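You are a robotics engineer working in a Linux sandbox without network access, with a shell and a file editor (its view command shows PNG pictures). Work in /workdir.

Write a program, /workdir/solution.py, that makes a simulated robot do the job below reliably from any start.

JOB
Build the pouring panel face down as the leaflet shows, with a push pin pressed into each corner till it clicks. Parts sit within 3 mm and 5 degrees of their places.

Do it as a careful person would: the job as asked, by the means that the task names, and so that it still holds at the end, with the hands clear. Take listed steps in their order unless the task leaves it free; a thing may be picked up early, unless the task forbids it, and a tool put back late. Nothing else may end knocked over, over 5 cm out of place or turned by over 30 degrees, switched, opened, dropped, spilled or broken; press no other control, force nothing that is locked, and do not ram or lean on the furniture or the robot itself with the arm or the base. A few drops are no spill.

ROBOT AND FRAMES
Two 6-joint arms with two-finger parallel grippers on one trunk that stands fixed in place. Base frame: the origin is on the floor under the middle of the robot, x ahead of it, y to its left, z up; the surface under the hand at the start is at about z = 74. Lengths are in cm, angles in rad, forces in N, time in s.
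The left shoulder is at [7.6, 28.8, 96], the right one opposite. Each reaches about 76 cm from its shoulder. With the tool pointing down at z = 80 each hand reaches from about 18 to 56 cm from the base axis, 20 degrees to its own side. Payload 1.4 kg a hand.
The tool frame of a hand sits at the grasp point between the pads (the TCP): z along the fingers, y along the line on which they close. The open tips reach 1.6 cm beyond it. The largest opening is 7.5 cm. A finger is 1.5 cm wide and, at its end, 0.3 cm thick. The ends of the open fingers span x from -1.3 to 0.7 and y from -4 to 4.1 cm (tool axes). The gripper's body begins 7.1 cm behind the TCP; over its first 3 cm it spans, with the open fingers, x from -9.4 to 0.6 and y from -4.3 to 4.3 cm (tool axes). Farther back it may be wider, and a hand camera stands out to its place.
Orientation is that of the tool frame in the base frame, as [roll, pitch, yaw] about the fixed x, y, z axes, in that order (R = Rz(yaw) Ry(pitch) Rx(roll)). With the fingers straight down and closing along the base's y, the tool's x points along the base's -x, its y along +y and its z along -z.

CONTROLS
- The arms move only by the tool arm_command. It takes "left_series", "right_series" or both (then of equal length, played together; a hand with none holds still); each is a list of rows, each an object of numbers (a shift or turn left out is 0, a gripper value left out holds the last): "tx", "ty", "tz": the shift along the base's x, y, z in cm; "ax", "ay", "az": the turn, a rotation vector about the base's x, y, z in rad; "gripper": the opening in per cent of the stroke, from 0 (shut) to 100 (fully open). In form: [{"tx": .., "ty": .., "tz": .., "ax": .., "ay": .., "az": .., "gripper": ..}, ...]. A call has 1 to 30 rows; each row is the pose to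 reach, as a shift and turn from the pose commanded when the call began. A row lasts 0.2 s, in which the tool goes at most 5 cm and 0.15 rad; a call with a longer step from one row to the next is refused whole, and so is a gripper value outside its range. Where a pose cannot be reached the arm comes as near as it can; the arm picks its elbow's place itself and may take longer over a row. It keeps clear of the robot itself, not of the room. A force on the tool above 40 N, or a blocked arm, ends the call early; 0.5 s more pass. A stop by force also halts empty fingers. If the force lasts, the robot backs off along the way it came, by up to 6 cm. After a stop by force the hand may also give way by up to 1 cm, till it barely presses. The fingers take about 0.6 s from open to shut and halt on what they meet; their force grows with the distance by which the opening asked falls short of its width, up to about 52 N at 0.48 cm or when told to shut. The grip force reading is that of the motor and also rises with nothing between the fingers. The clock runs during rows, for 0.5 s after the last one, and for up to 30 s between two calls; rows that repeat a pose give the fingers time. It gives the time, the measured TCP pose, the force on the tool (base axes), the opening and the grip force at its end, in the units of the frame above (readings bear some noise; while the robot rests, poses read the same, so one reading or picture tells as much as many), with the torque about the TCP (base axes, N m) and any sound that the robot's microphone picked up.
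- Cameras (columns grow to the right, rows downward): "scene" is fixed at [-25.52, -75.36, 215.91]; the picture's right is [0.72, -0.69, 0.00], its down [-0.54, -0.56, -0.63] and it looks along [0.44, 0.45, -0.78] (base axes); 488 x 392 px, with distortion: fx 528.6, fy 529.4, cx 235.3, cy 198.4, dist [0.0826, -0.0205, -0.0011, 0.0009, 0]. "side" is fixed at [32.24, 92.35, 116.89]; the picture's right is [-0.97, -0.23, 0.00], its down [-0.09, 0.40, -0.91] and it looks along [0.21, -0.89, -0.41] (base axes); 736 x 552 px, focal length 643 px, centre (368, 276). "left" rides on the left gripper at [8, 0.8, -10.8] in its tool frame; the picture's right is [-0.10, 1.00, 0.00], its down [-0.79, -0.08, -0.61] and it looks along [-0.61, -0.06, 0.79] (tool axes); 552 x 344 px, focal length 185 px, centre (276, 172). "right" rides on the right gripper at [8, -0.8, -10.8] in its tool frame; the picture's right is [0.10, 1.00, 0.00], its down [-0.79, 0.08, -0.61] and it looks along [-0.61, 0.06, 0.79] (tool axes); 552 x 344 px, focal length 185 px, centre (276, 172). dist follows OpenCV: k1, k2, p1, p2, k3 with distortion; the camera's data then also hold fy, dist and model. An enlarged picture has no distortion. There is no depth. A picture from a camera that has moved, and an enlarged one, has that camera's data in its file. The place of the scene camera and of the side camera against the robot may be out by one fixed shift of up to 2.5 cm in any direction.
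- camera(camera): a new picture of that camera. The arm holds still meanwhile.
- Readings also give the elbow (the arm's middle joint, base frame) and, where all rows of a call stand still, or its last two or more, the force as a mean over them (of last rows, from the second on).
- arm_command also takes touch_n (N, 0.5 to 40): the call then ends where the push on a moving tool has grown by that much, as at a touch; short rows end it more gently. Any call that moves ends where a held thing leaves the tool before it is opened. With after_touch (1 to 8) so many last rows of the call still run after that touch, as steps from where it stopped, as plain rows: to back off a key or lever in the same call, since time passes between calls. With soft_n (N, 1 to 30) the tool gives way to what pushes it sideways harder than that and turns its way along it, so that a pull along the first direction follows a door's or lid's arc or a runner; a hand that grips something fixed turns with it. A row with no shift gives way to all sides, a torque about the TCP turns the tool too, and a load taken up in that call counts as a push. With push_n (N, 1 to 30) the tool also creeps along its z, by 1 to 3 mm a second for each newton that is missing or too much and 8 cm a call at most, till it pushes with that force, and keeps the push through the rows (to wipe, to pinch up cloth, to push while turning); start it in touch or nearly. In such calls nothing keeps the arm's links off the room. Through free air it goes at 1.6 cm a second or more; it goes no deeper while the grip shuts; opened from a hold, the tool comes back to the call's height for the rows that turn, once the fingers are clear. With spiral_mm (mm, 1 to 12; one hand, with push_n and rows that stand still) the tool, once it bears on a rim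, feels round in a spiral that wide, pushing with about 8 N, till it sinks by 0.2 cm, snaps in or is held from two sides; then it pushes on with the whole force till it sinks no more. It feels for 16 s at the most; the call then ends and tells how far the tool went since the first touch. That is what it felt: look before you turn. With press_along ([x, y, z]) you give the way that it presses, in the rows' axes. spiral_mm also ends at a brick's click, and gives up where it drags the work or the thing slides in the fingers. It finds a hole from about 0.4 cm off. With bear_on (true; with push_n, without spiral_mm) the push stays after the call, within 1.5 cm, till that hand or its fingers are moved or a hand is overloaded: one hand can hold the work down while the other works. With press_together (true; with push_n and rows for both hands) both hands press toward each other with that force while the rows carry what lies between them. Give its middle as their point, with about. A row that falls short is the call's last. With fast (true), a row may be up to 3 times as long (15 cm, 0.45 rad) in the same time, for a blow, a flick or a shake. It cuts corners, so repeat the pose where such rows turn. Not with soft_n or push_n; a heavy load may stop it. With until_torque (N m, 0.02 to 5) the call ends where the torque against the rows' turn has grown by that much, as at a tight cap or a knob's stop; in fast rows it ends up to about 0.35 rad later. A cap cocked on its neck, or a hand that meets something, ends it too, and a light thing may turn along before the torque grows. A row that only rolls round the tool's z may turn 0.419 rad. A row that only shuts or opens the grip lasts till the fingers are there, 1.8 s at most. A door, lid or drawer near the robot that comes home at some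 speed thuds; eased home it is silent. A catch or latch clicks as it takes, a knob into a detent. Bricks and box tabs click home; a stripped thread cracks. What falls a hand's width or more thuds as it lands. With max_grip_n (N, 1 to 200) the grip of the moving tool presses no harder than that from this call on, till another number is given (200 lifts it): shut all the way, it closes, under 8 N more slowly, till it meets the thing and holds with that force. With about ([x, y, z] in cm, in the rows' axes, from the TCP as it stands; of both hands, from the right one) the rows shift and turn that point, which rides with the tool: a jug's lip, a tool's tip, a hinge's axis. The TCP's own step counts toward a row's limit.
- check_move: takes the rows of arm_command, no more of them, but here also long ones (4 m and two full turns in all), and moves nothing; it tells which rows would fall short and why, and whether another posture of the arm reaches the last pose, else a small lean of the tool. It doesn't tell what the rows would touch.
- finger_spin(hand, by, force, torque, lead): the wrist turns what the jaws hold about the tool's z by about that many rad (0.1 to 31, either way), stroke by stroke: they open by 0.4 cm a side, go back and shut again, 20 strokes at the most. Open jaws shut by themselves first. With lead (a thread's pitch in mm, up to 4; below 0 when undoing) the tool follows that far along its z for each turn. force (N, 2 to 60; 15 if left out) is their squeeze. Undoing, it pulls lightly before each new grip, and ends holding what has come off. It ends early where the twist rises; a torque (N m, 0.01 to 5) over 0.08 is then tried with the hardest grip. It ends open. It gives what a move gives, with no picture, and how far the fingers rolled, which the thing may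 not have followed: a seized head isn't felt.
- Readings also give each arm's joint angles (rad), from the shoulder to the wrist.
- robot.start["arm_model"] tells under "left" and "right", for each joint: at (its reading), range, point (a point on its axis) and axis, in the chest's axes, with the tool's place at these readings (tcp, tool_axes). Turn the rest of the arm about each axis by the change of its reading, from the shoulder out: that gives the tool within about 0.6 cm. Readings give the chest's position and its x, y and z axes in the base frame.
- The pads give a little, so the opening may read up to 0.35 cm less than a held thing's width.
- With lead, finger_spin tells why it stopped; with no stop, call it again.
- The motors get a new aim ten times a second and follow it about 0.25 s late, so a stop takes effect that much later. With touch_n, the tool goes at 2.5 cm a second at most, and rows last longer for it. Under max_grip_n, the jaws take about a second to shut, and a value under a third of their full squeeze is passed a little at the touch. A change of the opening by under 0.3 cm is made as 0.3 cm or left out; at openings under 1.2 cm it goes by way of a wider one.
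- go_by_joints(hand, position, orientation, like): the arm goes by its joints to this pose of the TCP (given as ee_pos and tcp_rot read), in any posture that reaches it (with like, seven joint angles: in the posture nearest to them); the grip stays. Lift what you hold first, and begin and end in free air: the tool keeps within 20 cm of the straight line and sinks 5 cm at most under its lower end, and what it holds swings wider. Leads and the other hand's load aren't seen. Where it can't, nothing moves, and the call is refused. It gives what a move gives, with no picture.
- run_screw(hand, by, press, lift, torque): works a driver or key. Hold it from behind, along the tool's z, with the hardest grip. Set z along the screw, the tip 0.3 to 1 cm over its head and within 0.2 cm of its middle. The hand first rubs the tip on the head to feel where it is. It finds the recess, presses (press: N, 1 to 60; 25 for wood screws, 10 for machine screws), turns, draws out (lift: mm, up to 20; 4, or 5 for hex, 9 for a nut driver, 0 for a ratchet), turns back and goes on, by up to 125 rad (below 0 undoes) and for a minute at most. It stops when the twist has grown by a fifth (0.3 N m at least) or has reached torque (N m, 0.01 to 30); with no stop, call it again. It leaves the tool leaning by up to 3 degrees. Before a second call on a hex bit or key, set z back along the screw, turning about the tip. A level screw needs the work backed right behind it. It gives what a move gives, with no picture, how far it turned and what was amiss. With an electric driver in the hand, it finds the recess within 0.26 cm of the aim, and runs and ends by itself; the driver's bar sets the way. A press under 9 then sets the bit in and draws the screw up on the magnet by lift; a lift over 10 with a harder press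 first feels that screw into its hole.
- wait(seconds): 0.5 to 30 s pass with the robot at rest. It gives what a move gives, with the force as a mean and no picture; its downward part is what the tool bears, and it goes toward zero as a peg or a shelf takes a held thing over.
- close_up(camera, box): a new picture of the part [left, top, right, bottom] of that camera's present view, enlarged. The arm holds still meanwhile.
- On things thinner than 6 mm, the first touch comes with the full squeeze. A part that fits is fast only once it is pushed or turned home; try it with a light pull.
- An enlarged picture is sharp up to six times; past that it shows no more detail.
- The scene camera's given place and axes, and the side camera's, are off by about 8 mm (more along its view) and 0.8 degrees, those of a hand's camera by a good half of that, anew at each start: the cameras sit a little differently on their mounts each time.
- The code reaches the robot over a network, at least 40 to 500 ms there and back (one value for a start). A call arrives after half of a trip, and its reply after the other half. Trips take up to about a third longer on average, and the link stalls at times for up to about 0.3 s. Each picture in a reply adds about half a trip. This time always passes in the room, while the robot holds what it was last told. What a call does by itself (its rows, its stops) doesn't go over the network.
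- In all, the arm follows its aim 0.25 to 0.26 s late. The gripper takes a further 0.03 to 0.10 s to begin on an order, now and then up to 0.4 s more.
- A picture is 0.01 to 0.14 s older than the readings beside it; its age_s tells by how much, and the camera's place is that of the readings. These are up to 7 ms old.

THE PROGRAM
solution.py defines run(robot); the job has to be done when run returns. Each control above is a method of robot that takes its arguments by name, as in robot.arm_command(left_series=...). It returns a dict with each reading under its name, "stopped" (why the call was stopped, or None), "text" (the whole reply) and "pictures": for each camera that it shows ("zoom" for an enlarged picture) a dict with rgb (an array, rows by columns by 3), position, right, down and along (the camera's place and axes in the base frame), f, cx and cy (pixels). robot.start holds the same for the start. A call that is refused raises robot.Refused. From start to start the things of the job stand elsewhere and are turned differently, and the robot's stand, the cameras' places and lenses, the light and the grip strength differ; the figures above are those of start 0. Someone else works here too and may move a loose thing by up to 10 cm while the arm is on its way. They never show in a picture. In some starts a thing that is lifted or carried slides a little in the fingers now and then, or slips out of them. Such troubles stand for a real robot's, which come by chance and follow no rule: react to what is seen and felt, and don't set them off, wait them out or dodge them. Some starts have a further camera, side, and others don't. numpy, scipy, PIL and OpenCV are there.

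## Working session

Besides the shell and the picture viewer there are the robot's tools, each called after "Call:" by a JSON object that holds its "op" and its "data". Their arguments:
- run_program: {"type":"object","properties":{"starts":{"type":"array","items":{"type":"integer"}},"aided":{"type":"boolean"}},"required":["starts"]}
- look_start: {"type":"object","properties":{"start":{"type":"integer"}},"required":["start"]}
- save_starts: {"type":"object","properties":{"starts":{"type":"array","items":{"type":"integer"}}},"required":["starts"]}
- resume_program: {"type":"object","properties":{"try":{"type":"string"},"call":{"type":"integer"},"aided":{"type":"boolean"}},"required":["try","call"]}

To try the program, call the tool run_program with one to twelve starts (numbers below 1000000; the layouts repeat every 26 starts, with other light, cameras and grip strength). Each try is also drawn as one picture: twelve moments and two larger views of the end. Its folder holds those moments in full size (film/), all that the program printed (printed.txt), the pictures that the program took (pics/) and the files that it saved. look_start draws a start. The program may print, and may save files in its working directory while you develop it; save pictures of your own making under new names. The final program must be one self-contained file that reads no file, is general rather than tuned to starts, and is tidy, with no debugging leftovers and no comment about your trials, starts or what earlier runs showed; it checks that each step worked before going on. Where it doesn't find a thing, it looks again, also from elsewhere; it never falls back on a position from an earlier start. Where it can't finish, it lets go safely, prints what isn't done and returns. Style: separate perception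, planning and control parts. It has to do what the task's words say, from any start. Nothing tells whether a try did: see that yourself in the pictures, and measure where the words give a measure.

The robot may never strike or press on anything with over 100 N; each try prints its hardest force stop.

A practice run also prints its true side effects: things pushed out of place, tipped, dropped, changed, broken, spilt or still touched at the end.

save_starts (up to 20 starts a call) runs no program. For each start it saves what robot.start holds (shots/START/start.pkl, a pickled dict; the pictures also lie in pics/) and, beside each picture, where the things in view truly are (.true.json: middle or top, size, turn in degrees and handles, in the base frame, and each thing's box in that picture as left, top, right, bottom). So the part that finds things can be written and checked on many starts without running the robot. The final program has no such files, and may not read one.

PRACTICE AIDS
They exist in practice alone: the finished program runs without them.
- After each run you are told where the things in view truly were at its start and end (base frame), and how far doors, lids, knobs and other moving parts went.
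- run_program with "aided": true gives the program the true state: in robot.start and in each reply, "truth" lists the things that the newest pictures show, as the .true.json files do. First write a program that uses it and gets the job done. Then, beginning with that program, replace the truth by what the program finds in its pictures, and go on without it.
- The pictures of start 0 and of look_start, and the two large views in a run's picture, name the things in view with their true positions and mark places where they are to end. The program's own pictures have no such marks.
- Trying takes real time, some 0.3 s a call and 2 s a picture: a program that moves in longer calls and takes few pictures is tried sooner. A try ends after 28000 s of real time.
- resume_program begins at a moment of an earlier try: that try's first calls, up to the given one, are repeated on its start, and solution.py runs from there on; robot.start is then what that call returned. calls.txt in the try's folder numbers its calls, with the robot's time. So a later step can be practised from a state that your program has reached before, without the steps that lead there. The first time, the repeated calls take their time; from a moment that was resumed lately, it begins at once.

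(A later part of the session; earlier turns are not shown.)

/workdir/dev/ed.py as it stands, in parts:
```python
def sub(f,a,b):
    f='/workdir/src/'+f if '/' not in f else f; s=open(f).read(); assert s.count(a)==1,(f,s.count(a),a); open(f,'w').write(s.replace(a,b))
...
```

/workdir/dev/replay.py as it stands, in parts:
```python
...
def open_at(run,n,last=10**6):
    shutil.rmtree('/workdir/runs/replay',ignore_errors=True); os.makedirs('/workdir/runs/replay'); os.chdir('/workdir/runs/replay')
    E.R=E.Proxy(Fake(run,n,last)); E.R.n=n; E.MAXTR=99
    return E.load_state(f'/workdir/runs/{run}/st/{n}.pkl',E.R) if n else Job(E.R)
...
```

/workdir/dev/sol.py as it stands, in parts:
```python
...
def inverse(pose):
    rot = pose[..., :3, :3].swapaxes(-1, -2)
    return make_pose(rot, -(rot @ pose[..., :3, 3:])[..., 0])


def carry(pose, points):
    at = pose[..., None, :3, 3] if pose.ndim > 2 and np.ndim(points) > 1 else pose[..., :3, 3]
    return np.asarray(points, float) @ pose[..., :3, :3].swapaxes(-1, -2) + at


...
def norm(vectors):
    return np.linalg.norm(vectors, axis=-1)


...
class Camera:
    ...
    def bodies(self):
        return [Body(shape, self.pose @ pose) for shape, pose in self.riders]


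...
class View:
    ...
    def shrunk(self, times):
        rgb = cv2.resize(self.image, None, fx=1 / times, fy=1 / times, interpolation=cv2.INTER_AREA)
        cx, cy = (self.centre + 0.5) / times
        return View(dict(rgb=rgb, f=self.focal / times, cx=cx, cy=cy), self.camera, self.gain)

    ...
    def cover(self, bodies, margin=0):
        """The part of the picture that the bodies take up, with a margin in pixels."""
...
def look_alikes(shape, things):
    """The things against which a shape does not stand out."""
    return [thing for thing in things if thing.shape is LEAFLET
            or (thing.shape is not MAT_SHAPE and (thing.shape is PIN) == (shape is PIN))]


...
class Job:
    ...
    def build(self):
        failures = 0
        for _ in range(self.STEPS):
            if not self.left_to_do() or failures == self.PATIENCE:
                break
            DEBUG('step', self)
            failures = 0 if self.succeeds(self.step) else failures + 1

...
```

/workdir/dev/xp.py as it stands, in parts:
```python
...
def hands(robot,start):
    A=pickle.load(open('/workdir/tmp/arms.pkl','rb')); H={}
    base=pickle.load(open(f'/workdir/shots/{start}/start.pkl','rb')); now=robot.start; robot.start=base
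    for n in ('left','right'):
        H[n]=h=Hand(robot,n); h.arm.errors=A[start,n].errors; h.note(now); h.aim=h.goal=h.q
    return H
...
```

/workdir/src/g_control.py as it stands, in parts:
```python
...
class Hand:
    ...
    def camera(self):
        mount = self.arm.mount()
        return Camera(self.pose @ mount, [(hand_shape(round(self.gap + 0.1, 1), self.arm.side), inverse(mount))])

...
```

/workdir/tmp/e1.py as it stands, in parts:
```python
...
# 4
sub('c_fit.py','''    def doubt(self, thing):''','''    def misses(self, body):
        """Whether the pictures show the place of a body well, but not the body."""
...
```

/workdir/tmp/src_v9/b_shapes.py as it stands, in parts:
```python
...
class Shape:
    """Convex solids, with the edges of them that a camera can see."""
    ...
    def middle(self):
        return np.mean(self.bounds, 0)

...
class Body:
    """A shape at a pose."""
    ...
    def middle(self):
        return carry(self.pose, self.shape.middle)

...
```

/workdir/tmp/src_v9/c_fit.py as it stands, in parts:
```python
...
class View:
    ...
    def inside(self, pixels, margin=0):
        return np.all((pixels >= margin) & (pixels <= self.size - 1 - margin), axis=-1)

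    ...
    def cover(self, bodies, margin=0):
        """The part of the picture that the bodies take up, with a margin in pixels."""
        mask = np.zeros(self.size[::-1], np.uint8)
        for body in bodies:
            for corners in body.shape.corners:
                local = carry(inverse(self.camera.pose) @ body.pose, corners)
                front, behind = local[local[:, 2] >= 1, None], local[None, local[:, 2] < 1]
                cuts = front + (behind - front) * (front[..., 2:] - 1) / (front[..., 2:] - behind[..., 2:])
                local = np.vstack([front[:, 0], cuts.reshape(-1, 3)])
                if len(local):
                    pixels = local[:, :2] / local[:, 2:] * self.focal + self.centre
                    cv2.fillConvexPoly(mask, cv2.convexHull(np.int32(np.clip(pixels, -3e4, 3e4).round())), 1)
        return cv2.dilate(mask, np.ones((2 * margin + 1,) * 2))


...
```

```bash
cd /workdir && export OMP_NUM_THREADS=1 OPENBLAS_NUM_THREADS=1 && cat > tmp/dbg146.py <<'E'
import sys; sys.path.insert(0,'/workdir/dev')
import replay, sol, numpy as np, cv2
job=replay.open_at('046_start146',686,689)
ov=sol.overlay
def overlay(view,bodies,things,slack):
    small=view.shrunk(3)
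    for b in small.camera.bodies()+sol.look_alikes(bodies[0].shape,things):
        c=small.cover([b]).mean()
        if c>0: 
            print(b.shape.name,c, b.middle.round(1))
            for k,corners in enumerate(b.shape.corners):
                s=sol.Shape('x'); s.corners=[corners]; c=small.cover([sol.Body(s,b.pose)]).mean()
                if c>0.2: print(k,c,sol.carry(sol.inverse(small.camera.pose)@b.pose,corners).round(2))
    print(job.robot.hands['right'].arm.errors[sol.MOUNT] if hasattr(job.robot,'hands') else '')
    raise KeyboardInterrupt
sol.overlay=overlay
try: job.build()
except KeyboardInterrupt: pass
E
python3 tmp/dbg146.py; grep -n "def hand_shape" -B2 -A32 src/b_shapes.py
```

```text
hand 0.6434782608695652 [ 43.5 -16.6  87.1]
6 0.6434782608695652 [[-1.4   1.52 -1.07]
 [-1.42 -0.15  1.05]
 [ 1.38  1.72 -0.89]
 [ 1.37  0.05  1.23]
 [-1.15 -0.51 -2.67]
 [-1.17 -2.18 -0.55]
 [ 1.64 -0.31 -2.49]
 [ 1.62 -1.98 -0.37]]
227-
228-@functools.lru_cache(maxsize=None)
229:def hand_shape(gap, side):
230-    """The gripper and its camera in the tool frame; side is -1 for the left hand and 1 for the right."""
231-    shape = Shape('hand')
232-    tip = [(0.73, FINGER_TIP, 0.25), (-0.45, FINGER_TIP, 0.25), (0.73, -1.3, 0.65), (-3.1, -1.3, 0.65)]
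233-    root = tip[2:] + [(0.73, -5.4, 2.4), (-9.2, -5.5, 2.4), (0.73, -7, 2.4), (-9.2, -7, 2.4)]
234-    for outward, outline in itertools.product((-1, 1), (tip, root)):
235-        shape.solid([(x, outward * (gap / 2 + y), z) for x, z, thick in outline for y in (0, thick)], HAND)
236-    shape.solid(list(itertools.product((-9.4, 0.7), (-4.3, 4.3), (-9.2, -6.4))), HAND)
237-    shape.solid(list(itertools.product((-7.3, -1.5), (-2.9, 2.9), (-14.3, -9.2))), HAND)
238-    shape.solid(list(itertools.product((7.7, 10.3), np.array([-1.4, 1.4]) - 0.8 * side, (-13.6, -10.9))), HAND)
239-    return shape
240-
241-
242-PANEL = panel_shape()
243-MAT_SHAPE = mat_shape()
244-LONG_BAR = bar_shape('long bar', PANEL_HALF[1], True)
245-SHORT_BAR = bar_shape('short bar', PANEL_HALF[0], False)
246-BLOCK = block_shape()
247-PIN = pin_shape()
248-RACK = rack_shape()
249-LEAFLET = leaflet_shape()
250-STAND = stand_shape()
251-BARS = (LONG_BAR, SHORT_BAR)
252-PARTS = {LONG_BAR: 2, SHORT_BAR: 2, BLOCK: 4, PIN: 4}
253-
254-
255-def lying_pin(x, y, level, yaw):
256-    """A pin on its side with its middle over x, y and its head toward yaw."""
257-    middle = flat_pose(x, y, level + PIN_RADIUS - 1.5 * PIN_SLOPE, yaw)
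258-    return middle @ make_pose(rot_y(np.pi / 2 + PIN_SLOPE)) @ make_pose(at=(0, 0, -1.5))
259-
260-
261-def rested(shape, rot):Traceback (most recent call last):
  File "/workdir/tmp/dbg146.py", line 17, in <module>
    try: job.build()
         ~~~~~~~~~^^
  File "/workdir/dev/sol.py", line 2723, in build
    failures = 0 if self.succeeds(self.step) else failures + 1
                    ~~~~~~~~~~~~~^^^^^^^^^^^
  File "/workdir/dev/sol.py", line 2708, in succeeds
    action()
    ~~~~~~^^
  File "/workdir/dev/sol.py", line 2702, in step
    self.bring()
    ~~~~~~~~~~^^
  File "/workdir/dev/sol.py", line 2693, in bring
    return self.take(move)
           ~~~~~~~~~^^^^^^
  File "/workdir/dev/sol.py", line 2628, in take
    self.worker.pick(move)
    ~~~~~~~~~~~~~~~~^^^^^^
  File "/workdir/dev/sol.py", line 2369, in pick
    self.confirm(hand, part, {PIN: (0, 180), BLOCK: (0, 90, 180, 270)}.get(part.shape, (0,)))
    ~~~~~~~~~~~~^^^^^^^^^^^^^^^^^^^^^^^^^^^^^^^^^^^^^^^^^^^^^^^^^^^^^^^^^^^^^^^^^^^^^^^^^^^^^
  File "/workdir/dev/sol.py", line 2292, in confirm
    body, score = best_match(view, self.scene.without(part), groups, 1.2)
                  ~~~~~~~~~~^^^^^^^^^^^^^^^^^^^^^^^^^^^^^^^^^^^^^^^^^^^^^
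  File "/workdir/dev/sol.py", line 1020, in best_match
    overlay(view, group, things, slack)
    ~~~~~~~^^^^^^^^^^^^^^^^^^^^^^^^^^^^
  File "/workdir/tmp/dbg146.py", line 14, in overlay
    print(job.robot.hands['right'].arm.errors[sol.MOUNT] if hasattr(job.robot,'hands') else '')
          ~~~~~~~~~~~~~~~^^^^^^^^^
TypeError: list indices must be integers or slices, not str
```

```bash
cd /workdir && export OMP_NUM_THREADS=1 OPENBLAS_NUM_THREADS=1 && python3 - <<'E'
import sys; sys.path.insert(0,'dev')
from ed import *
sub('c_fit.py',"""                front, behind = local[local[:, 2] >= 1, None], local[None, local[:, 2] < 1]
                cuts = front + (behind - front) * (front[..., 2:] - 1) / (front[..., 2:] - behind[..., 2:])""","""                front, behind = local[local[:, 2] >= NEAREST, None], local[None, local[:, 2] < NEAREST]
                cuts = front + (behind - front) * (front[..., 2:] - NEAREST) / (front[..., 2:] - behind[..., 2:])""")
E
sed -n 1,8p src/c_fit.py; grep -n "depth > 2\|depth, 8" src/*.py | cut -c1-160; python3 dev/vv.py 046_start144 300 357; dev/lg.sh 046_start144 230 352 130
```

```text
# =============================================================== perception

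def soft(value, low, high):
    return np.clip((value - low) / (high - low), 0, 1)


def colour_kinds(rgb, gain):
src/c_fit.py:115:        keep = np.flatnonzero((depth > 2) & view.inside(pixels, 4) & (norm(along) > 0.002 * view.focal / depth))
src/d_find.py:66:        self.shown = view.inside(self.pixels, 2) & (depth > 2) & steep
src/d_find.py:116:        scale = small.focal / max(depth, 8)
src/d_find.py:195:    return np.mean(view.inside(pixels) & (depth > 2) & (cast_all(others, eye, points - eye)[0] > 0.93))
src/d_find.py:273:            shown = cv2.remap(1 - hidden, np.float32(pixels), None, cv2.INTER_NEAREST) * (depth > 2)
9
 234 grip 2.33 of 2.4 miss [.03 .01 .01] z [.42 -.02 -.91] y [.03 1. -.01]
 236 load .84/.84/.86 all .84 gap 2.33 slip [-.01 0 -.06 0 0 0] 
 236 fetch corner block [69.1 -8.1 75.] by [-4.2 11.7 0] cost -17.0 bar x [.78 .28 -.56] z [-.03 .91 .41]
 238 load .82/.79 all .82 gap 2.33 slip [-.05 -.04 .08 0 0 0] 
 248 touch miss [[.1 0 .2] [.1 0 .2]]
 287 drawn miss [[-.1 0 0] [0 -.1 .1]]
 294 look 0 left [45. 12. 98.] 2 2 4 4 1
 294 mount long bar left cost .4 from [42. 8. 92.] to [57. 7. 75.] relay False q [.23 1.21 .77 1.09 1.12 -1.24]
 297 load .76/.83 all .89 gap 2.33 slip [.05 .07 -.19 0 0 0] panel [.12 -.07 .04]
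 301 load .59/.59 all .81 gap 2.33 slip [-.02 -.03 .04 0 0 0] panel [-.04 -.01 -.03]
 305 entry [[.02 0 2.72] [.07 0 2.79]] joint 1 way [-.35 .08 -1.] aside [0 -0 0]
 309 plunged [[.03 -.17 2.04] [.12 -.17 2.32]]
 320 down [[.04 .14 .44] [.12 .14 .4]]
 322 load .71/.80 all .74 gap 2.33 slip [.25 -.01 .33 .01 0 -.01] panel [-.02 .12 -.12]
 322 seen [[.06 .15 .1] [.19 .16 .17]]
 327 inspect .86 all .83 off [[-.01 .06 0] [.18 .06 0]] tilt [0 -0]
 327 pick long bar left cost 1.9 from [52. 34. 75.] to [39. 7. 75.] relay False q [.54 .69 1.79 .67 1.47 -.95]
 329 confirm .95 moved [.06 .04 .13 0 0 0]
 331 confirm .94 moved [-.02 .02 -.04 0 0 0]
 346 grip 2.34 of 2.4 miss [.06 -.08 -.14] z [.09 .01 -1.] y [-.12 .99 0]
 348 load .92/.92/.94 all .92 gap 2.34 slip [-.01 0 .01 0 0 0] 
 348 mount long bar left cost 1.9 from [51. 34. 80.] to [39. 7. 75.] relay False q [.54 .69 1.79 .66 1.47 -.95]
 351 load .79/.80 all .53 gap 2.34 slip [0 0 .03 0 0 0] panel [.04 -.05 -.06]
 351 TROUBLE the panel is not where it was
```

View /workdir/tmp/p.png

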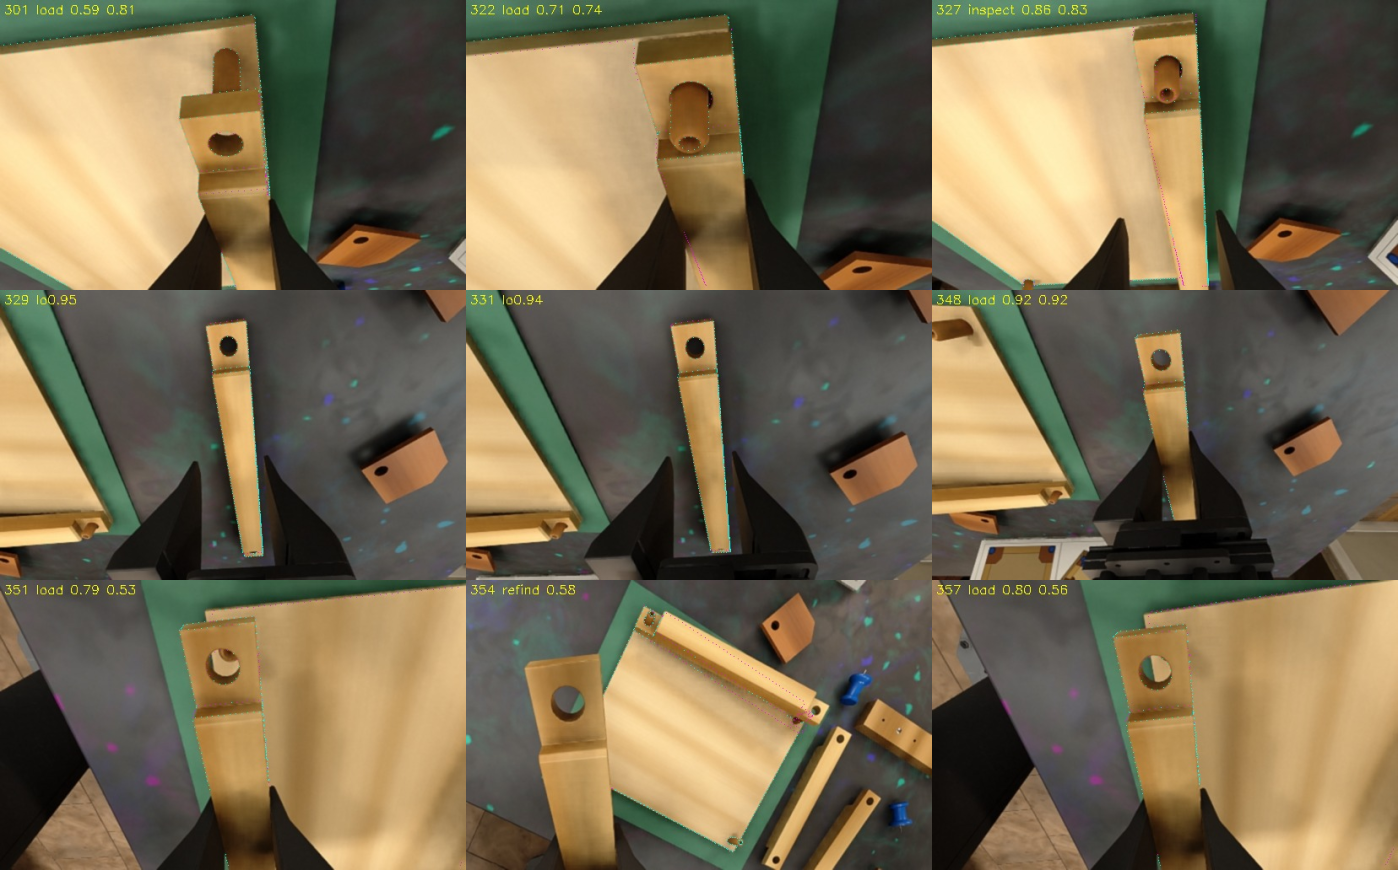

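```bash
cd /workdir && export OMP_NUM_THREADS=1 OPENBLAS_NUM_THREADS=1 && python3 - <<'E'
import sys; sys.path.insert(0,'dev')
from ed import *
sub('c_fit.py',"""# =============================================================== perception

def soft(""","""# =============================================================== perception

NEAREST = 2.0   # nothing is seen nearer to a lens than this


def soft(""")
sub('c_fit.py',"""        keep = np.flatnonzero((depth > 2) & view.inside(pixels, 4) & (norm(along) > 0.002 * view.focal / depth))""","""        keep = np.flatnonzero((depth > NEAREST) & view.inside(pixels, 4) & (norm(along) > 0.002 * view.focal / depth))""")
sub('d_find.py',"(depth > 2) & steep","(depth > NEAREST) & steep")
sub('d_find.py',"view.inside(pixels) & (depth > 2) &","view.inside(pixels) & (depth > NEAREST) &")
sub('d_find.py',"* (depth > 2)","* (depth > NEAREST)")
E
dev/lg.sh 046_start144 352 520 140; grep -E '^ ?(297|301|322|327|351) ' runs/046_start144/audit.txt; cat src/j_job.py
```

```text
 354 mount long bar left cost 3.9 from [28. 13. 99.] to [39. 7. 75.] relay False q [.54 .68 1.8 .65 1.47 -.95]
 357 load .80/.81 all .56 gap 2.34 slip [0 0 .03 0 0 0] panel [.18 -.13 .02]
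 357 TROUBLE the panel is not where it was
 360 lay long bar left cost 5.2 from [29. 13. 99.] to [38. 31. 74.] relay True q [-.01 .46 2.25 .41 1.61 .76]
 363 load .91/.91 all .91 gap 2.34 slip [-.01 -.02 .04 0 0 0] 
 371 pick long bar right cost 2.5 from [38. 31. 75.] to [39. 7. 75.] relay False q [.58 .7 1.93 .05 .91 -.81]
 374 confirm .93 moved [-.15 -.07 -.1 0 0 0]
 376 confirm .82 moved [-.1 -.07 -.01 0 0 0]
 386 grip 2.33 of 2.4 miss [-.03 0 -.09] z [.55 .45 -.71] y [-.63 .77 0]
 388 load .69/.69/.70 all .69 gap 2.33 slip [-.08 .01 .04 0 0 0] 
 388 mount long bar right cost 1.9 from [38. 31. 79.] to [39. 7. 75.] relay False q [.58 .7 1.93 .04 .91 -.82]
 391 load .78/.76 all .56 gap 2.33 slip [0 -.02 .01 0 0 0] panel [-.22 -.2 .12]
 395 load .75/.76 all .65 gap 2.33 slip [.01 -.01 .01 0 0 0] panel [.04 .03 -.01]
 401 entry [[0 -.03 2.68] [0 -.03 2.66]] joint 1 way [-.35 -.23 -1.] aside [0 -0 0]
 406 plunged [[-.04 .07 1.97] [-.16 .07 1.98]]
 414 down [[.05 .01 -.03] [.05 .01 .02]]
 416 load .80/.79 all .79 gap 2.33 slip [.03 -.04 -.04 0 0 0] panel [.03 0 -.06]
 416 seen [[.03 -.05 -.01] [.06 -.05 -.01]]
 421 inspect .86 all .87 off [[0 -.14 0] [-.02 -.14 0]] tilt [0 -0]
 421 pick short bar right cost 1.0 from [44. -19. 75.] to [48. -5. 75.] relay False q [.54 1.03 1.12 .95 1.59 .54]
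 423 confirm .86 moved [-.03 .11 .06 0 0 0]
 425 confirm .91 moved [0 .01 .02 0 0 0]
 435 grip 2.33 of 2.4 miss [-.04 -.03 -.09] z [.09 -.01 -1.] y [.09 1. -.01]
 437 load .93/.93/.93 all .93 gap 2.33 slip [-.01 .01 0 0 0 0] 
 437 mount short bar right cost 1.0 from [43. -19. 80.] to [48. -5. 75.] relay False q [.54 1.03 1.13 .95 1.59 .55]
 440 load .81/.81 all .73 gap 2.33 slip [0 0 -.03 0 0 0] panel [.12 -.06 .03]
 445 load .88/.88 all .87 gap 2.33 slip [0 0 -0 0 -0 0] panel [.01 .03 .02]
 459 entry [[-.15 -.01 1.69] [-.15 -.02 1.58]] joint 1 way [-.35 -.21 -1.] aside [0 -0 0]
 464 plunged [[.02 .03 1.54] [.02 .05 1.43]]
 469 down [[.05 0 -.03] [.05 -.02 -.04]]
 471 load .87/.86 all .90 gap 2.33 slip [0 0 .01 0 0 0] panel [0 -.01 -.05]
 471 seen [[.05 .02 .02] [.05 -.02 -.01]]
 476 inspect .93 all .84 off [[.06 .01 0] [.06 -.02 0]] tilt [0 0]
 476 pick far push pin right cost 3.4 from [66. -30. 75.] to [34. 26. 75.]
 478 confirm .89 moved [.01 -.01 -.14 .01 -.01 0]
 480 confirm .90 moved [-.09 .02 -.01 .01 0 0]
 491 grip 1.84 of 2.0 miss [-.04 -.13 -.02] z [.47 .55 -.69] y [-.76 .64 0]
 493 load .82/.82/.85 all .82 gap 1.84 slip [0 -.02 -.04 -.01 .05 -.01] 
 493 lay push pin right cost 2.8 from [66. -30. 79.] to [34. 26. 75.] relay True q [1.12 1.22 .99 .13 1.65 .11]
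 495 load .77/.83 all .77 gap 1.84 slip [0 0 .01 0 .01 0] 
 502 pick far push pin right cost 3.5 from [66. -11. 75.] to [39. -18. 75.]
 504 confirm 1.00 moved [-1.77 1.24 -.08 0 .01 .49]
 504 pick far push pin right cost 3.0 from [64. -10. 75.] to [39. -18. 75.]
 506 confirm .94 moved [-.05 .05 .02 0 0 .01]
 508 confirm .90 moved [-.03 -.01 -.09 0 0 0]
297 pan 2 0.94 544 26
301 pan 2 0.91 453 24
322 pan 2 0.76 282 24
327 pan 2 0.80 482 25
327 lon 2 0.86 559 23


# ====================================================================== job

class Job:
    """Works through the leaflet; each step is chosen by how things then stand."""

    STEPS = 150
    PATIENCE = 8    # steps that may fail in a row
    STROKES = 14
    GATHERINGS = 10
    DRAWS = 5

    def __init__(self, robot):
        self.refused = robot.Refused
        self.scene = Scene()
        self.robot = Robot(robot, self.scene)
        self.survey = Survey(self.robot)
        self.planner = Planner(self.scene, self.robot.hands)
        self.worker = Worker(self.robot)
        self.strokes = self.gatherings = self.draws = 0

    def holder(self):
        return next((hand for hand in self.robot.hands if hand.load), None)

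    def standing_pins(self):
        return [pin for pin in self.scene.mounted(PIN) if pin.local[2, 3] > DOWEL_HEIGHT + 0.1]

    def left_to_do(self):
        """How many parts of each kind are not yet in place, for the kinds that have any."""
        left = {shape: len(free_seats(self.scene, shape)) for shape in PARTS}
        left[PIN] += len(self.standing_pins())
        return {shape.name: count for shape, count in left.items() if count}

    def find_missing(self):
        """Looks for what has just gone missing, and for a missing part that is due."""
        scene = self.scene
        if scene.panel_lost:
            self.survey.find_panel_again(self.robot.out[-1])
        scene.panel.pose = flat_pose(*scene.panel.pose[:2, 3], PANEL_Z, yaw_of(scene.panel.pose))
        if scene.doubted in scene.assembly():
            self.worker.review(scene.doubted)
        scene.doubted = None
        for shape in filter(scene.missing, PARTS):
            if shape in scene.last_seen or (shape is scene.due() and not scene.loose(shape)):
                self.survey.search([shape], scene.last_seen.pop(shape, None))

    def place_panel(self):
        """Draws the panel to where it can be worked on, if it lies elsewhere; tells whether it did."""
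        goal = None if self.holder() or self.draws == self.DRAWS else self.planner.panel_goal()
        move = None if goal is None else self.planner.panel_move(goal)
        if move:
            DEBUG('log', f'pull {move.hand.name} from {self.scene.panel.pose[:2, 3]} to {goal[:2, 3]}')
            self.draws += 1
            with self.planner.attempt(move.hand, move.take):
                self.worker.draw_panel(move)
        return bool(move)

    def press_pin(self):
        """Presses a pin home, if one stands ready; tells whether it did."""
        pins = [] if self.holder() else self.standing_pins()
        if pins:
            DEBUG('log', 'press')
            hand, tool = self.planner.press_pose(pins[0], self.robot.out[-1])
            with self.planner.attempt(hand, tool):
                self.worker.press(pins[0], hand, tool)
        return bool(pins)

    def take(self, move):
        with self.planner.attempt(move.hand, move.take):
            self.worker.pick(move)

    def last_rake(self):
        return sum(len(self.scene.loose(shape)) for shape in BARS) == 1

    def fetch(self):
        """While there is a bar to rake with, works on bringing in a part out of reach; tells whether it did."""
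        holder = self.holder()
        if self.strokes == self.STROKES or self.scene.due() not in BARS or (holder and holder.load.shape not in BARS):
            return False
        stroke = cheapest_of(stroke for stroke in self.planner.strokes() if stroke.move.part.base is holder)
        if stroke and holder:
            DEBUG('log', f'fetch {stroke.part.shape.name} {stroke.part.middle.round(1)} by {stroke.shift.round(1)} cost {stroke.cost:.1f} bar x {stroke.start[:3, 0].round(2)} z {stroke.start[:3, 2].round(2)}')
            self.strokes += 1
            if self.last_rake() or holder.load.shape is not self.scene.due():
                holder.plan_to_lay_down()
            with self.planner.attempt(holder, stroke.start @ stroke.move.grasp.pose):
                self.worker.rake(stroke)
        elif stroke:
            DEBUG('log', f'pick rake {stroke.move.hand.name} {stroke.move.part.shape.name} for {stroke.part.middle.round()} cost {stroke.cost:.1f}')
            self.take(stroke.move)
        return bool(stroke)

    def move_aside(self, parts):
        """The cheapest move that takes up one of these parts to lay it down where it can be taken again; or None."""
        return cheapest_of(self.planner.next_move([part], free_seats(self.scene, part.shape), direct=False)
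                           for part in parts)

    def gather(self):
        """Takes up a part that is not due, to lay it elsewhere; tells whether it did.

        That is a part on the panel or, before the last rake is used up, one near the end of the arms' reach.
        """
        scene, planner = self.scene, self.planner
        parts = [part for part in scene.lying() if part.shape is not scene.due()
                 and (scene.on_panel(part) or (self.last_rake() and planner.distance(part.middle) > FAR))]
        if self.holder() or self.gatherings == self.GATHERINGS:
            return False
        move = self.move_aside(parts)
        if move:
            DEBUG('log', f'pick far {move.part.shape.name} {move.hand.name} cost {move.cost:.1f} from {move.part.middle.round()} to {move.put[:3, 3].round()}')
            self.gatherings += 1
            self.take(move)
        return bool(move)

    def bring(self):
        """Takes the next step on a part's way to its seat; a panel that has to be drawn gets its handiest bar first."""
        scene, planner, holder = self.scene, self.planner, self.holder()
        shape = holder.load.shape if holder else scene.due()
        seats = free_seats(scene, shape)
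        if len(scene.assembly()) == 1 and planner.panel_goal() is not None:
            seats = [min(seats, key=lambda seat: abs((scene.panel.pose @ seat)[0, 0, 3] - HANDY_X))]
        if holder:
            move = planner.next_move([holder.load], seats, shape is scene.due()) or planner.set_down(holder.load)
        else:
            parts = scene.loose(shape)
            in_the_way = (part for part in scene.lying() if part.shape is not shape and scene.beside(part, parts))
            move = (planner.next_move(list(filter(scene.on_panel, parts)), seats) or planner.next_move(parts, seats)
                    or self.move_aside(in_the_way))
        if move is None:
            for part in [] if holder else scene.loose(shape) or scene.lying():
                scene.forget(part)
            raise Trouble(f'there is no way for a {shape.name}')
        DEBUG('log', f'{"pick" if not holder else "lay" if move.seat is None else "mount"} {shape.name} {move.hand.name} cost {move.cost:.1f} from {move.part.middle.round()} to {move.put[:3, 3].round()} relay {move.seat is None} q {move.hand.arm.motors_for(move.put @ move.grasp.pose).round(2)}')
        if not holder:
            return self.take(move)
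        with planner.attempt(holder, move.put @ move.grasp.pose):
            (self.worker.lay_down if move.seat is None else self.worker.mount)(move)

    def step(self):
        if not self.scene.surveyed():
            return self.survey.begin()
        self.find_missing()
        if not (self.press_pin() or self.place_panel() or self.fetch() or self.gather()):
            self.bring()

    def succeeds(self, action):
        """Does something, and takes the hands clear if it goes wrong; tells whether it went well."""
        troubles = Trouble, self.refused
        try:
            action()
            return True
        except troubles as trouble:
            DEBUG('log', f'TROUBLE {trouble}')
            print(f'Setback: {trouble}.')
        with contextlib.suppress(*troubles):
            self.robot.recover()
        return False

    def build(self):
        failures = 0
        for _ in range(self.STEPS):
            if not self.left_to_do() or failures == self.PATIENCE:
                break
            DEBUG('step', self)
            failures = 0 if self.succeeds(self.step) else failures + 1

    def leave(self):
        """Lays down what a hand still holds, and takes both hands away."""
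        if self.holder():
            move = self.planner.set_down(self.holder().load)
            if move is None:
                raise Trouble(f'there is no place for the {self.holder().load.shape.name}')
            self.worker.lay_down(move)
        self.robot.park()


def run(robot):
    job = Job(robot)
    job.build()
    if not any(job.succeeds(job.leave) for _ in range(3)):
        print('Not done: the hands are not clear of the work.')
    for name, count in job.left_to_do().items():
        print(f'Not done: {count} x {name} not in place.')
```

```bash
cd /workdir && python3 dev/vv.py 046_start144 363 445; awk '$1>=360 && $1<=480' runs/046_start144/audit.txt | tr '\n' ';'; sed -n '/^class Fit/,$p' src/c_fit.py
```

```text
13
391 pan 2 0.68 174 23;391 lon 2 0.34 224 27;395 pan 2 0.80 228 22;395 lon 2 0.43 216 27;416 pan 2 0.73 255 21;416 lon 2 0.89 159 26;421 pan 2 0.76 166 23;421 lon 2 0.95 226 28;421 lon 2 0.86 258 21;440 pan 2 0.72 162 23;440 lon 2 0.92 139 29;440 lon 2 0.60 257 20;445 pan 2 0.86 137 21;445 lon 2 0.91 89 27;445 lon 2 0.83 124 18;471 pan 2 0.91 136 20;471 lon 2 0.92 81 26;471 lon 2 0.93 94 16;476 pan 2 0.86 193 23;476 lon 2 0.91 96 28;476 lon 2 0.67 161 20;476 sho 2 0.93 212 19;class Fit:
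    """Moves cameras and bodies till the bodies' edges lie on those in the pictures.

    free maps each camera or body that may move to the covariance of its present pose.
    """

    PIXEL_NOISE = 1.0
    CLUTTER = 0.12

    def __init__(self, views, fitted, scene, free, reach, guesses=0):
        self.views, self.fitted, self.scene = views, list(fitted), scene
        self.things = list(free)
        self.prior = np.zeros((6 * len(free),) * 2)
        for k, thing in enumerate(self.things):
            self.prior[6 * k:6 * k + 6, 6 * k:6 * k + 6] = np.linalg.inv(free[thing])
        self.moved = np.zeros(len(self.prior))
        while True:
            last = reach <= 3
            self.measure(reach, 5.0 if reach < 8 else 8.0)
            step = self.solve(reach, guesses)
            for k, thing in enumerate(self.things):
                thing.pose = nudged(thing.pose, step[6 * k:6 * k + 6])
            self.moved += step
            if last:
                break
            reach, guesses = max(3, reach / 2.5), 0
        miss = self.offsets - (self.rows @ step)[:, None]
        self.agree = (soft(self.weights, 0.05, 0.4) * np.exp(-0.5 * (miss / 0.9) ** 2)).max(1, initial=0)
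        self.covariance = np.linalg.inv(self.information)

    def measure(self, reach, step):
        self.matches = [Matches(view, self.fitted, self.scene, reach, step) for view in self.views]
        blocks = []
        for match in self.matches:
            row = []
            for thing in self.things:
                if isinstance(thing, Camera):
                    row.append(-match.pull(thing.pose, thing is match.view.camera))
                else:
                    moves = np.array([thing in (body, body.base) for body in self.fitted])
                    row.append(match.pull(thing.pose, moves[match.owner]))
            blocks.append(np.hstack(row))
        self.rows = np.vstack(blocks)
        for name in ('offsets', 'weights', 'trust', 'owner', 'holes'):
            setattr(self, name, np.concatenate([getattr(match, name) for match in self.matches]))

    def likeness(self, step, blur):
        miss = self.offsets - (self.rows @ step)[:, None]
        return self.weights * np.exp(-0.5 * (miss / blur) ** 2)

    def merit(self, step, blur):
        total = self.moved + step
        return self.trust @ np.log(self.CLUTTER + self.likeness(step, blur).sum(1)) - total @ self.prior @ total

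    def descend(self, step, blur):
        while True:
            blur = max(blur, 0.6)
            for _ in range(2):
                like = self.likeness(step, blur)
                like *= (self.trust / (self.CLUTTER + like.sum(1)))[:, None] / max(blur, self.PIXEL_NOISE) ** 2
                self.information = self.prior + self.rows.T @ (self.rows * like.sum(1)[:, None])
                step = np.linalg.solve(self.information,
                                       self.rows.T @ (like * self.offsets).sum(1) - self.prior @ self.moved)
            if blur <= 0.6:
                return step
            blur /= 1.35

    def solve(self, reach, guesses):
        still = np.zeros(len(self.prior))
        found = [self.descend(still, blur) for blur in (reach / 2, reach / 6)]
        if guesses and len(self.rows):
            draws = np.random.default_rng(0).multivariate_normal(still, np.linalg.inv(self.prior), guesses)
            found += self.descend_from(draws, reach / 6, 6)
            found += self.descend_from(self.slides(self.best_of(found), reach), max(reach / 20, 1), 3)
        return self.best_of(found)

    def descend_from(self, steps, blur, count):
        return [self.descend(step, blur) for step in sorted(steps, key=lambda step: -self.merit(step, blur))[:count]]

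    def best_of(self, steps):
        return self.descend(max(steps, key=lambda step: self.merit(step, 0.9)), 0.6)

    def slides(self, step, reach):
        """Steps either way from step, along the direction that the edges matched so far leave most open."""
        way = eigh(self.rows.T @ self.rows, self.information)[1][:, -1]
        return step + np.outer(np.linspace(-reach, reach, 41), way / max(np.abs(self.rows @ way).max(), 1e-6))

    def support(self, *bodies):
        """The share of these bodies' (or all) visible edges that the pictures show, and how many points that is."""
        mine = self.trust * np.isin(self.owner, [self.fitted.index(body) for body in bodies or self.fitted])
        return float(mine @ self.agree / max(mine.sum(), 1)), float(mine @ self.agree)

    def misses(self, body):
        """Whether the pictures show the place of a body well, but not the body."""
        mine = self.trust * (self.owner == self.fitted.index(body))
        return mine.sum() > 50 and mine @ self.agree < 0.36 * mine.sum()

    def doubt(self, thing):
        k = 6 * self.things.index(thing)
        return self.covariance[k:k + 6, k:k + 6]


def align(views, scene, free, slack, fitted=None):
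    """A fit that looks for edges up to slack cm from where they are expected."""
    bodies = fitted or list(free)
    reaches = [max(slack * view.focal / max(norm(view.camera.pose[:3, 3] - body.middle), 12) for body in bodies)
               for view in views]
    if max(reaches) > 50:
        small = [view.shrunk(reach / 30) if reach > 30 else view for view, reach in zip(views, reaches)]
        Fit(small, bodies, scene, free, 30, guesses=80)
        return Fit(views, bodies, scene, free, 7.5)
    return Fit(views, bodies, scene, free, max(*reaches, 6), guesses=80)
```

View /workdir/tmp/p.png

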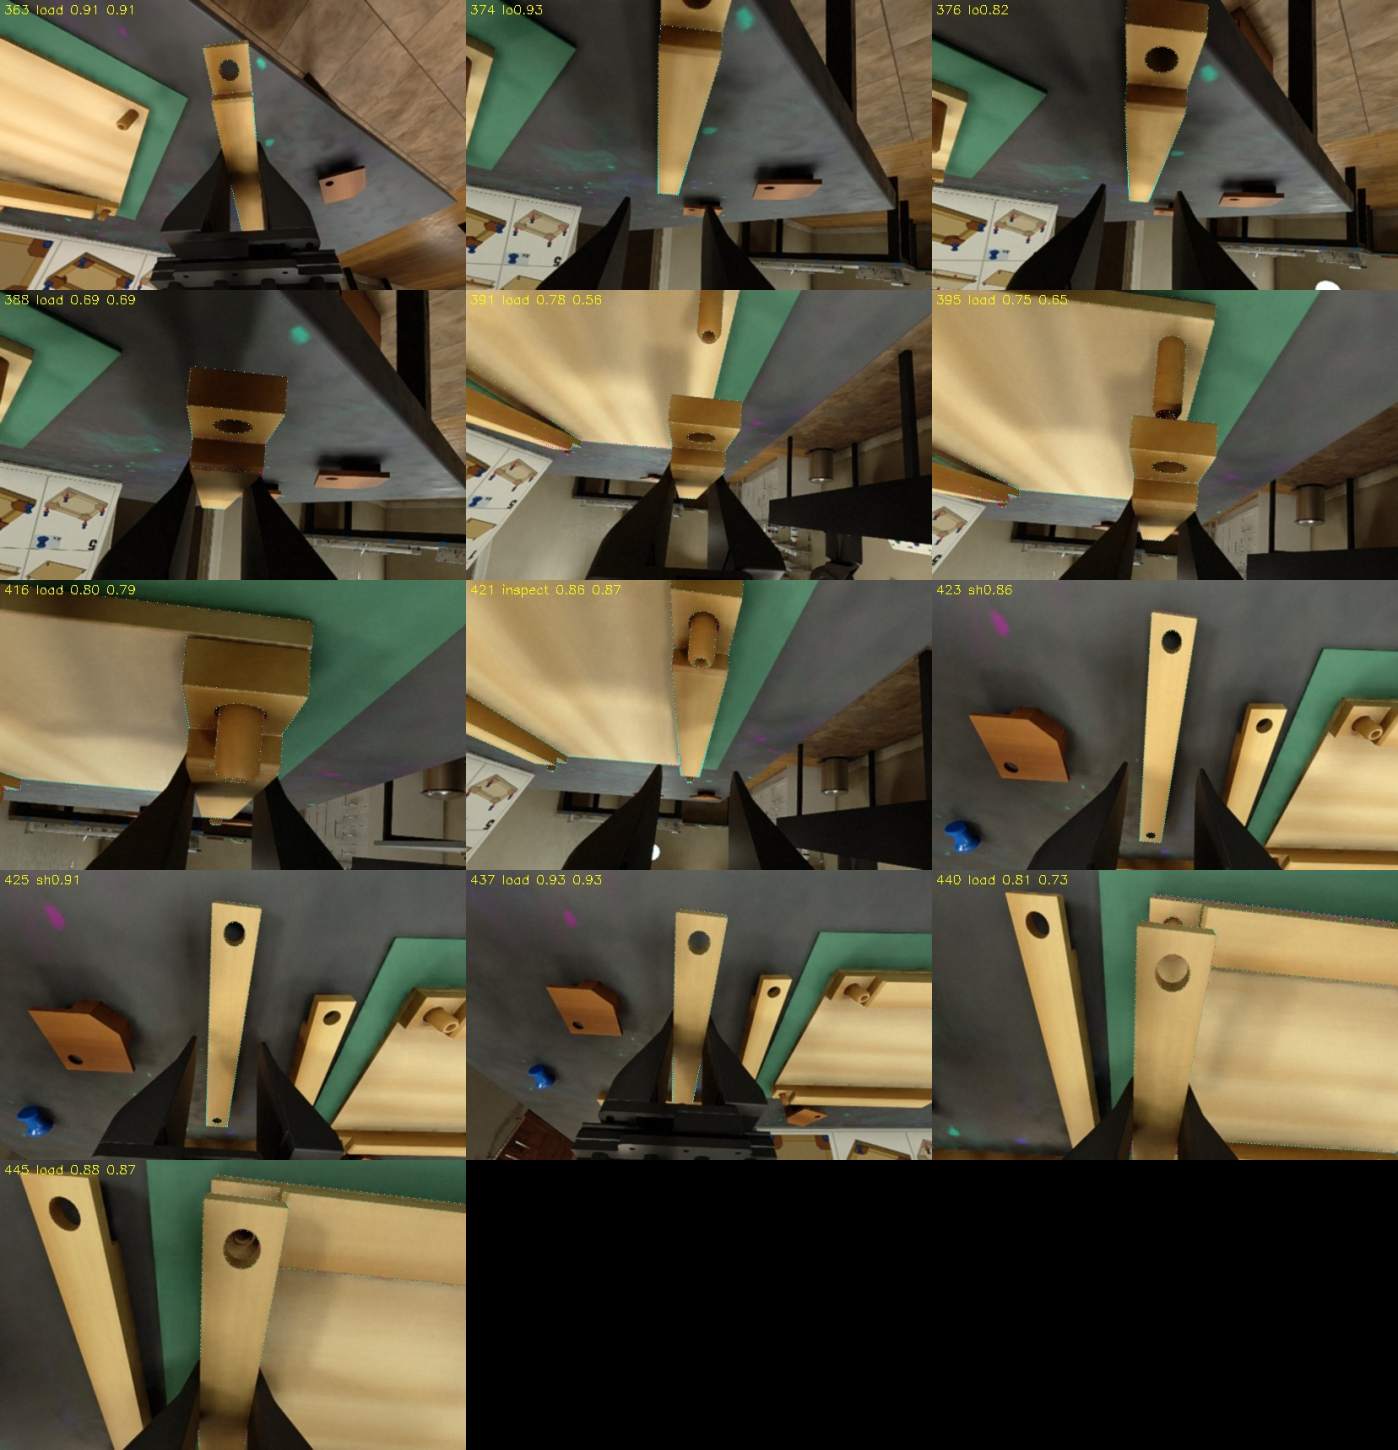

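```bash
cd /workdir && python3 - <<'E'
import glob,numpy as np,collections
rows=[]
for f in sorted(glob.glob('runs/04[346]_start*/audit.txt')):
    by=collections.defaultdict(list)
    for l in open(f):
        n,k,v,s,c,d=l.split(); by[int(n)].append((k,int(v),float(s),float(c),float(d)))
    for n,L in by.items():
        kinds={k for k,*_ in L}
        top='cor' if 'cor' in kinds else 'sho' if 'sho' in kinds else 'lon'
        pan=[x for x in L if x[0]=='pan'][0]
        for k,v,s,c,d in L:
            if k==top and k!='cor' and c>50: rows.append((s,f[5:-10],n,k,v,c,d,pan[2]))
rows.sort(); print(len(rows),np.percentile([r[0] for r in rows],[1,5,25,50]))
for r in rows[:22]: print(r)
E
sed -n '/^class Scene/,$p' src/b_shapes.py
```

```text
865 [0.5828 0.68   0.84   0.88  ]
(0.34, '046_start144', 391, 'lon', 2, 224.0, 27.0, 0.68)
(0.43, '046_start144', 395, 'lon', 2, 216.0, 27.0, 0.8)
(0.46, '043_start87', 584, 'sho', 2, 66.0, 29.0, 0.53)
(0.49, '044_start103', 226, 'lon', 2, 174.0, 17.0, 0.79)
(0.54, '043_start78', 457, 'lon', 2, 122.0, 18.0, 0.5)
(0.54, '044_start100', 397, 'sho', 1, 86.0, 11.0, 0.0)
(0.55, '043_start98', 302, 'lon', 2, 354.0, 21.0, 0.39)
(0.56, '043_start96', 219, 'lon', 2, 239.0, 21.0, 0.75)
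(0.57, '043_start99', 201, 'lon', 2, 192.0, 18.0, 0.78)
(0.59, '043_start78', 432, 'lon', 2, 229.0, 22.0, 0.8)
(0.59, '043_start78', 484, 'lon', 2, 142.0, 17.0, 0.88)
(0.59, '044_start103', 220, 'lon', 2, 210.0, 19.0, 0.83)
(0.59, '044_start121', 416, 'lon', 2, 261.0, 28.0, 0.78)
(0.59, '044_start123', 515, 'lon', 2, 81.0, 16.0, 0.68)
(0.59, '046_start142', 429, 'sho', 2, 76.0, 30.0, 0.83)
(0.6, '043_start82', 205, 'lon', 2, 231.0, 21.0, 0.8)
(0.6, '043_start94', 231, 'lon', 2, 121.0, 16.0, 0.69)
(0.6, '043_start99', 221, 'lon', 2, 128.0, 16.0, 0.75)
(0.6, '046_start144', 440, 'lon', 2, 257.0, 20.0, 0.72)
(0.61, '046_start138', 217, 'lon', 2, 203.0, 21.0, 0.66)
(0.62, '043_start98', 323, 'lon', 2, 121.0, 16.0, 0.65)
(0.62, '044_start100', 223, 'lon', 2, 248.0, 21.0, 0.64)
class Scene:
    """What is known to stand where."""

    def __init__(self):
        self.things = []
        self.guards = []                # spaces to keep out of
        self.panel = self.mat = None
        self.panel_lost = False
        self.doubted = None             # a part on the panel that wants a second look
        self.extent = None              # points that are surely on the table
        self.last_seen = {}             # by shape: where a part went missing

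    def forget(self, part):
        self.things.remove(part)
        self.last_seen[part.shape] = part.middle

    def without(self, *bodies):
        return [thing for thing in self.things if thing not in bodies]

    def parts(self, shape):
        return [thing for thing in self.things if thing.shape is shape]

    def missing(self, shape):
        return len(self.parts(shape)) < PARTS.get(shape, 1)

    def surveyed(self):
        return self.extent is not None

    def mounted(self, shape):
        return [part for part in self.parts(shape) if part.base is self.panel]

    def loose(self, shape):
        return [part for part in self.parts(shape) if part.base is not self.panel]

    def lying(self):
        return [thing for thing in self.things if thing.shape in PARTS and thing.base is None]

    def due(self):
        """The kind of part that is to be mounted next."""
        return next((shape for shape, count in PARTS.items() if len(self.mounted(shape)) < count), None)

    def on_panel(self, part):
        """Whether any of a part is over the panel or right beside it."""
        points = carry(inverse(self.panel.pose) @ part.pose, part.shape.skin)
        return np.all(np.abs(points[:, :2]) < PANEL_HALF + 0.5, axis=1).any()

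    @staticmethod
    def beside(part, others):
        return any(other.clearance(carry(part.pose, part.shape.skin), 4.0) < 4.0 for other in others)

    def assembly(self):
        return [self.panel] + [thing for thing in self.things if thing.base is self.panel]

    def clearance(self, points, *ignored):
        """How near the points come to anything, up to 2 cm; the leaflet is given a wider berth."""
        gaps = [points[:, 2].min() - TABLE_Z]
        for body in self.guards + self.without(*ignored):
            berth = 1.0 if body.shape is LEAFLET else 0.0
            gaps.append(body.clearance(points, 2 + berth) - berth)
        return min(gaps)

    def room(self, points, *ignored):
        """How near the points come to a thing other than the table and the mat, up to 2 cm."""
        return min(thing.clearance(points, 2.0) for thing in self.without(self.mat, *ignored))


class Relief:
    """The height of whatever is uppermost, as a map of the table."""

    STEP = 0.4
    PLACES = level_map(np.arange(10, 94, STEP), np.arange(-70, 82, STEP), TABLE_Z)

    def __init__(self, bodies):
        self.heights = np.float32(level_of(bodies, self.PLACES.reshape(-1, 3)).reshape(self.PLACES.shape[:2]))

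    @classmethod
    def cells(cls, points):
        index = np.round((points - cls.PLACES[0, 0])[..., :2] / cls.STEP).astype(int)
        return tuple(np.moveaxis(np.clip(index, 0, np.subtract(cls.PLACES.shape[:2], 1)), -1, 0))

    def around(self, within, extreme=cv2.dilate):
        """The map of the greatest height, or with erode the least, that near to each place."""
        width = 2 * round(within / self.STEP) + 1
        return extreme(self.heights, cv2.getStructuringElement(cv2.MORPH_ELLIPSE, (width, width)))
```

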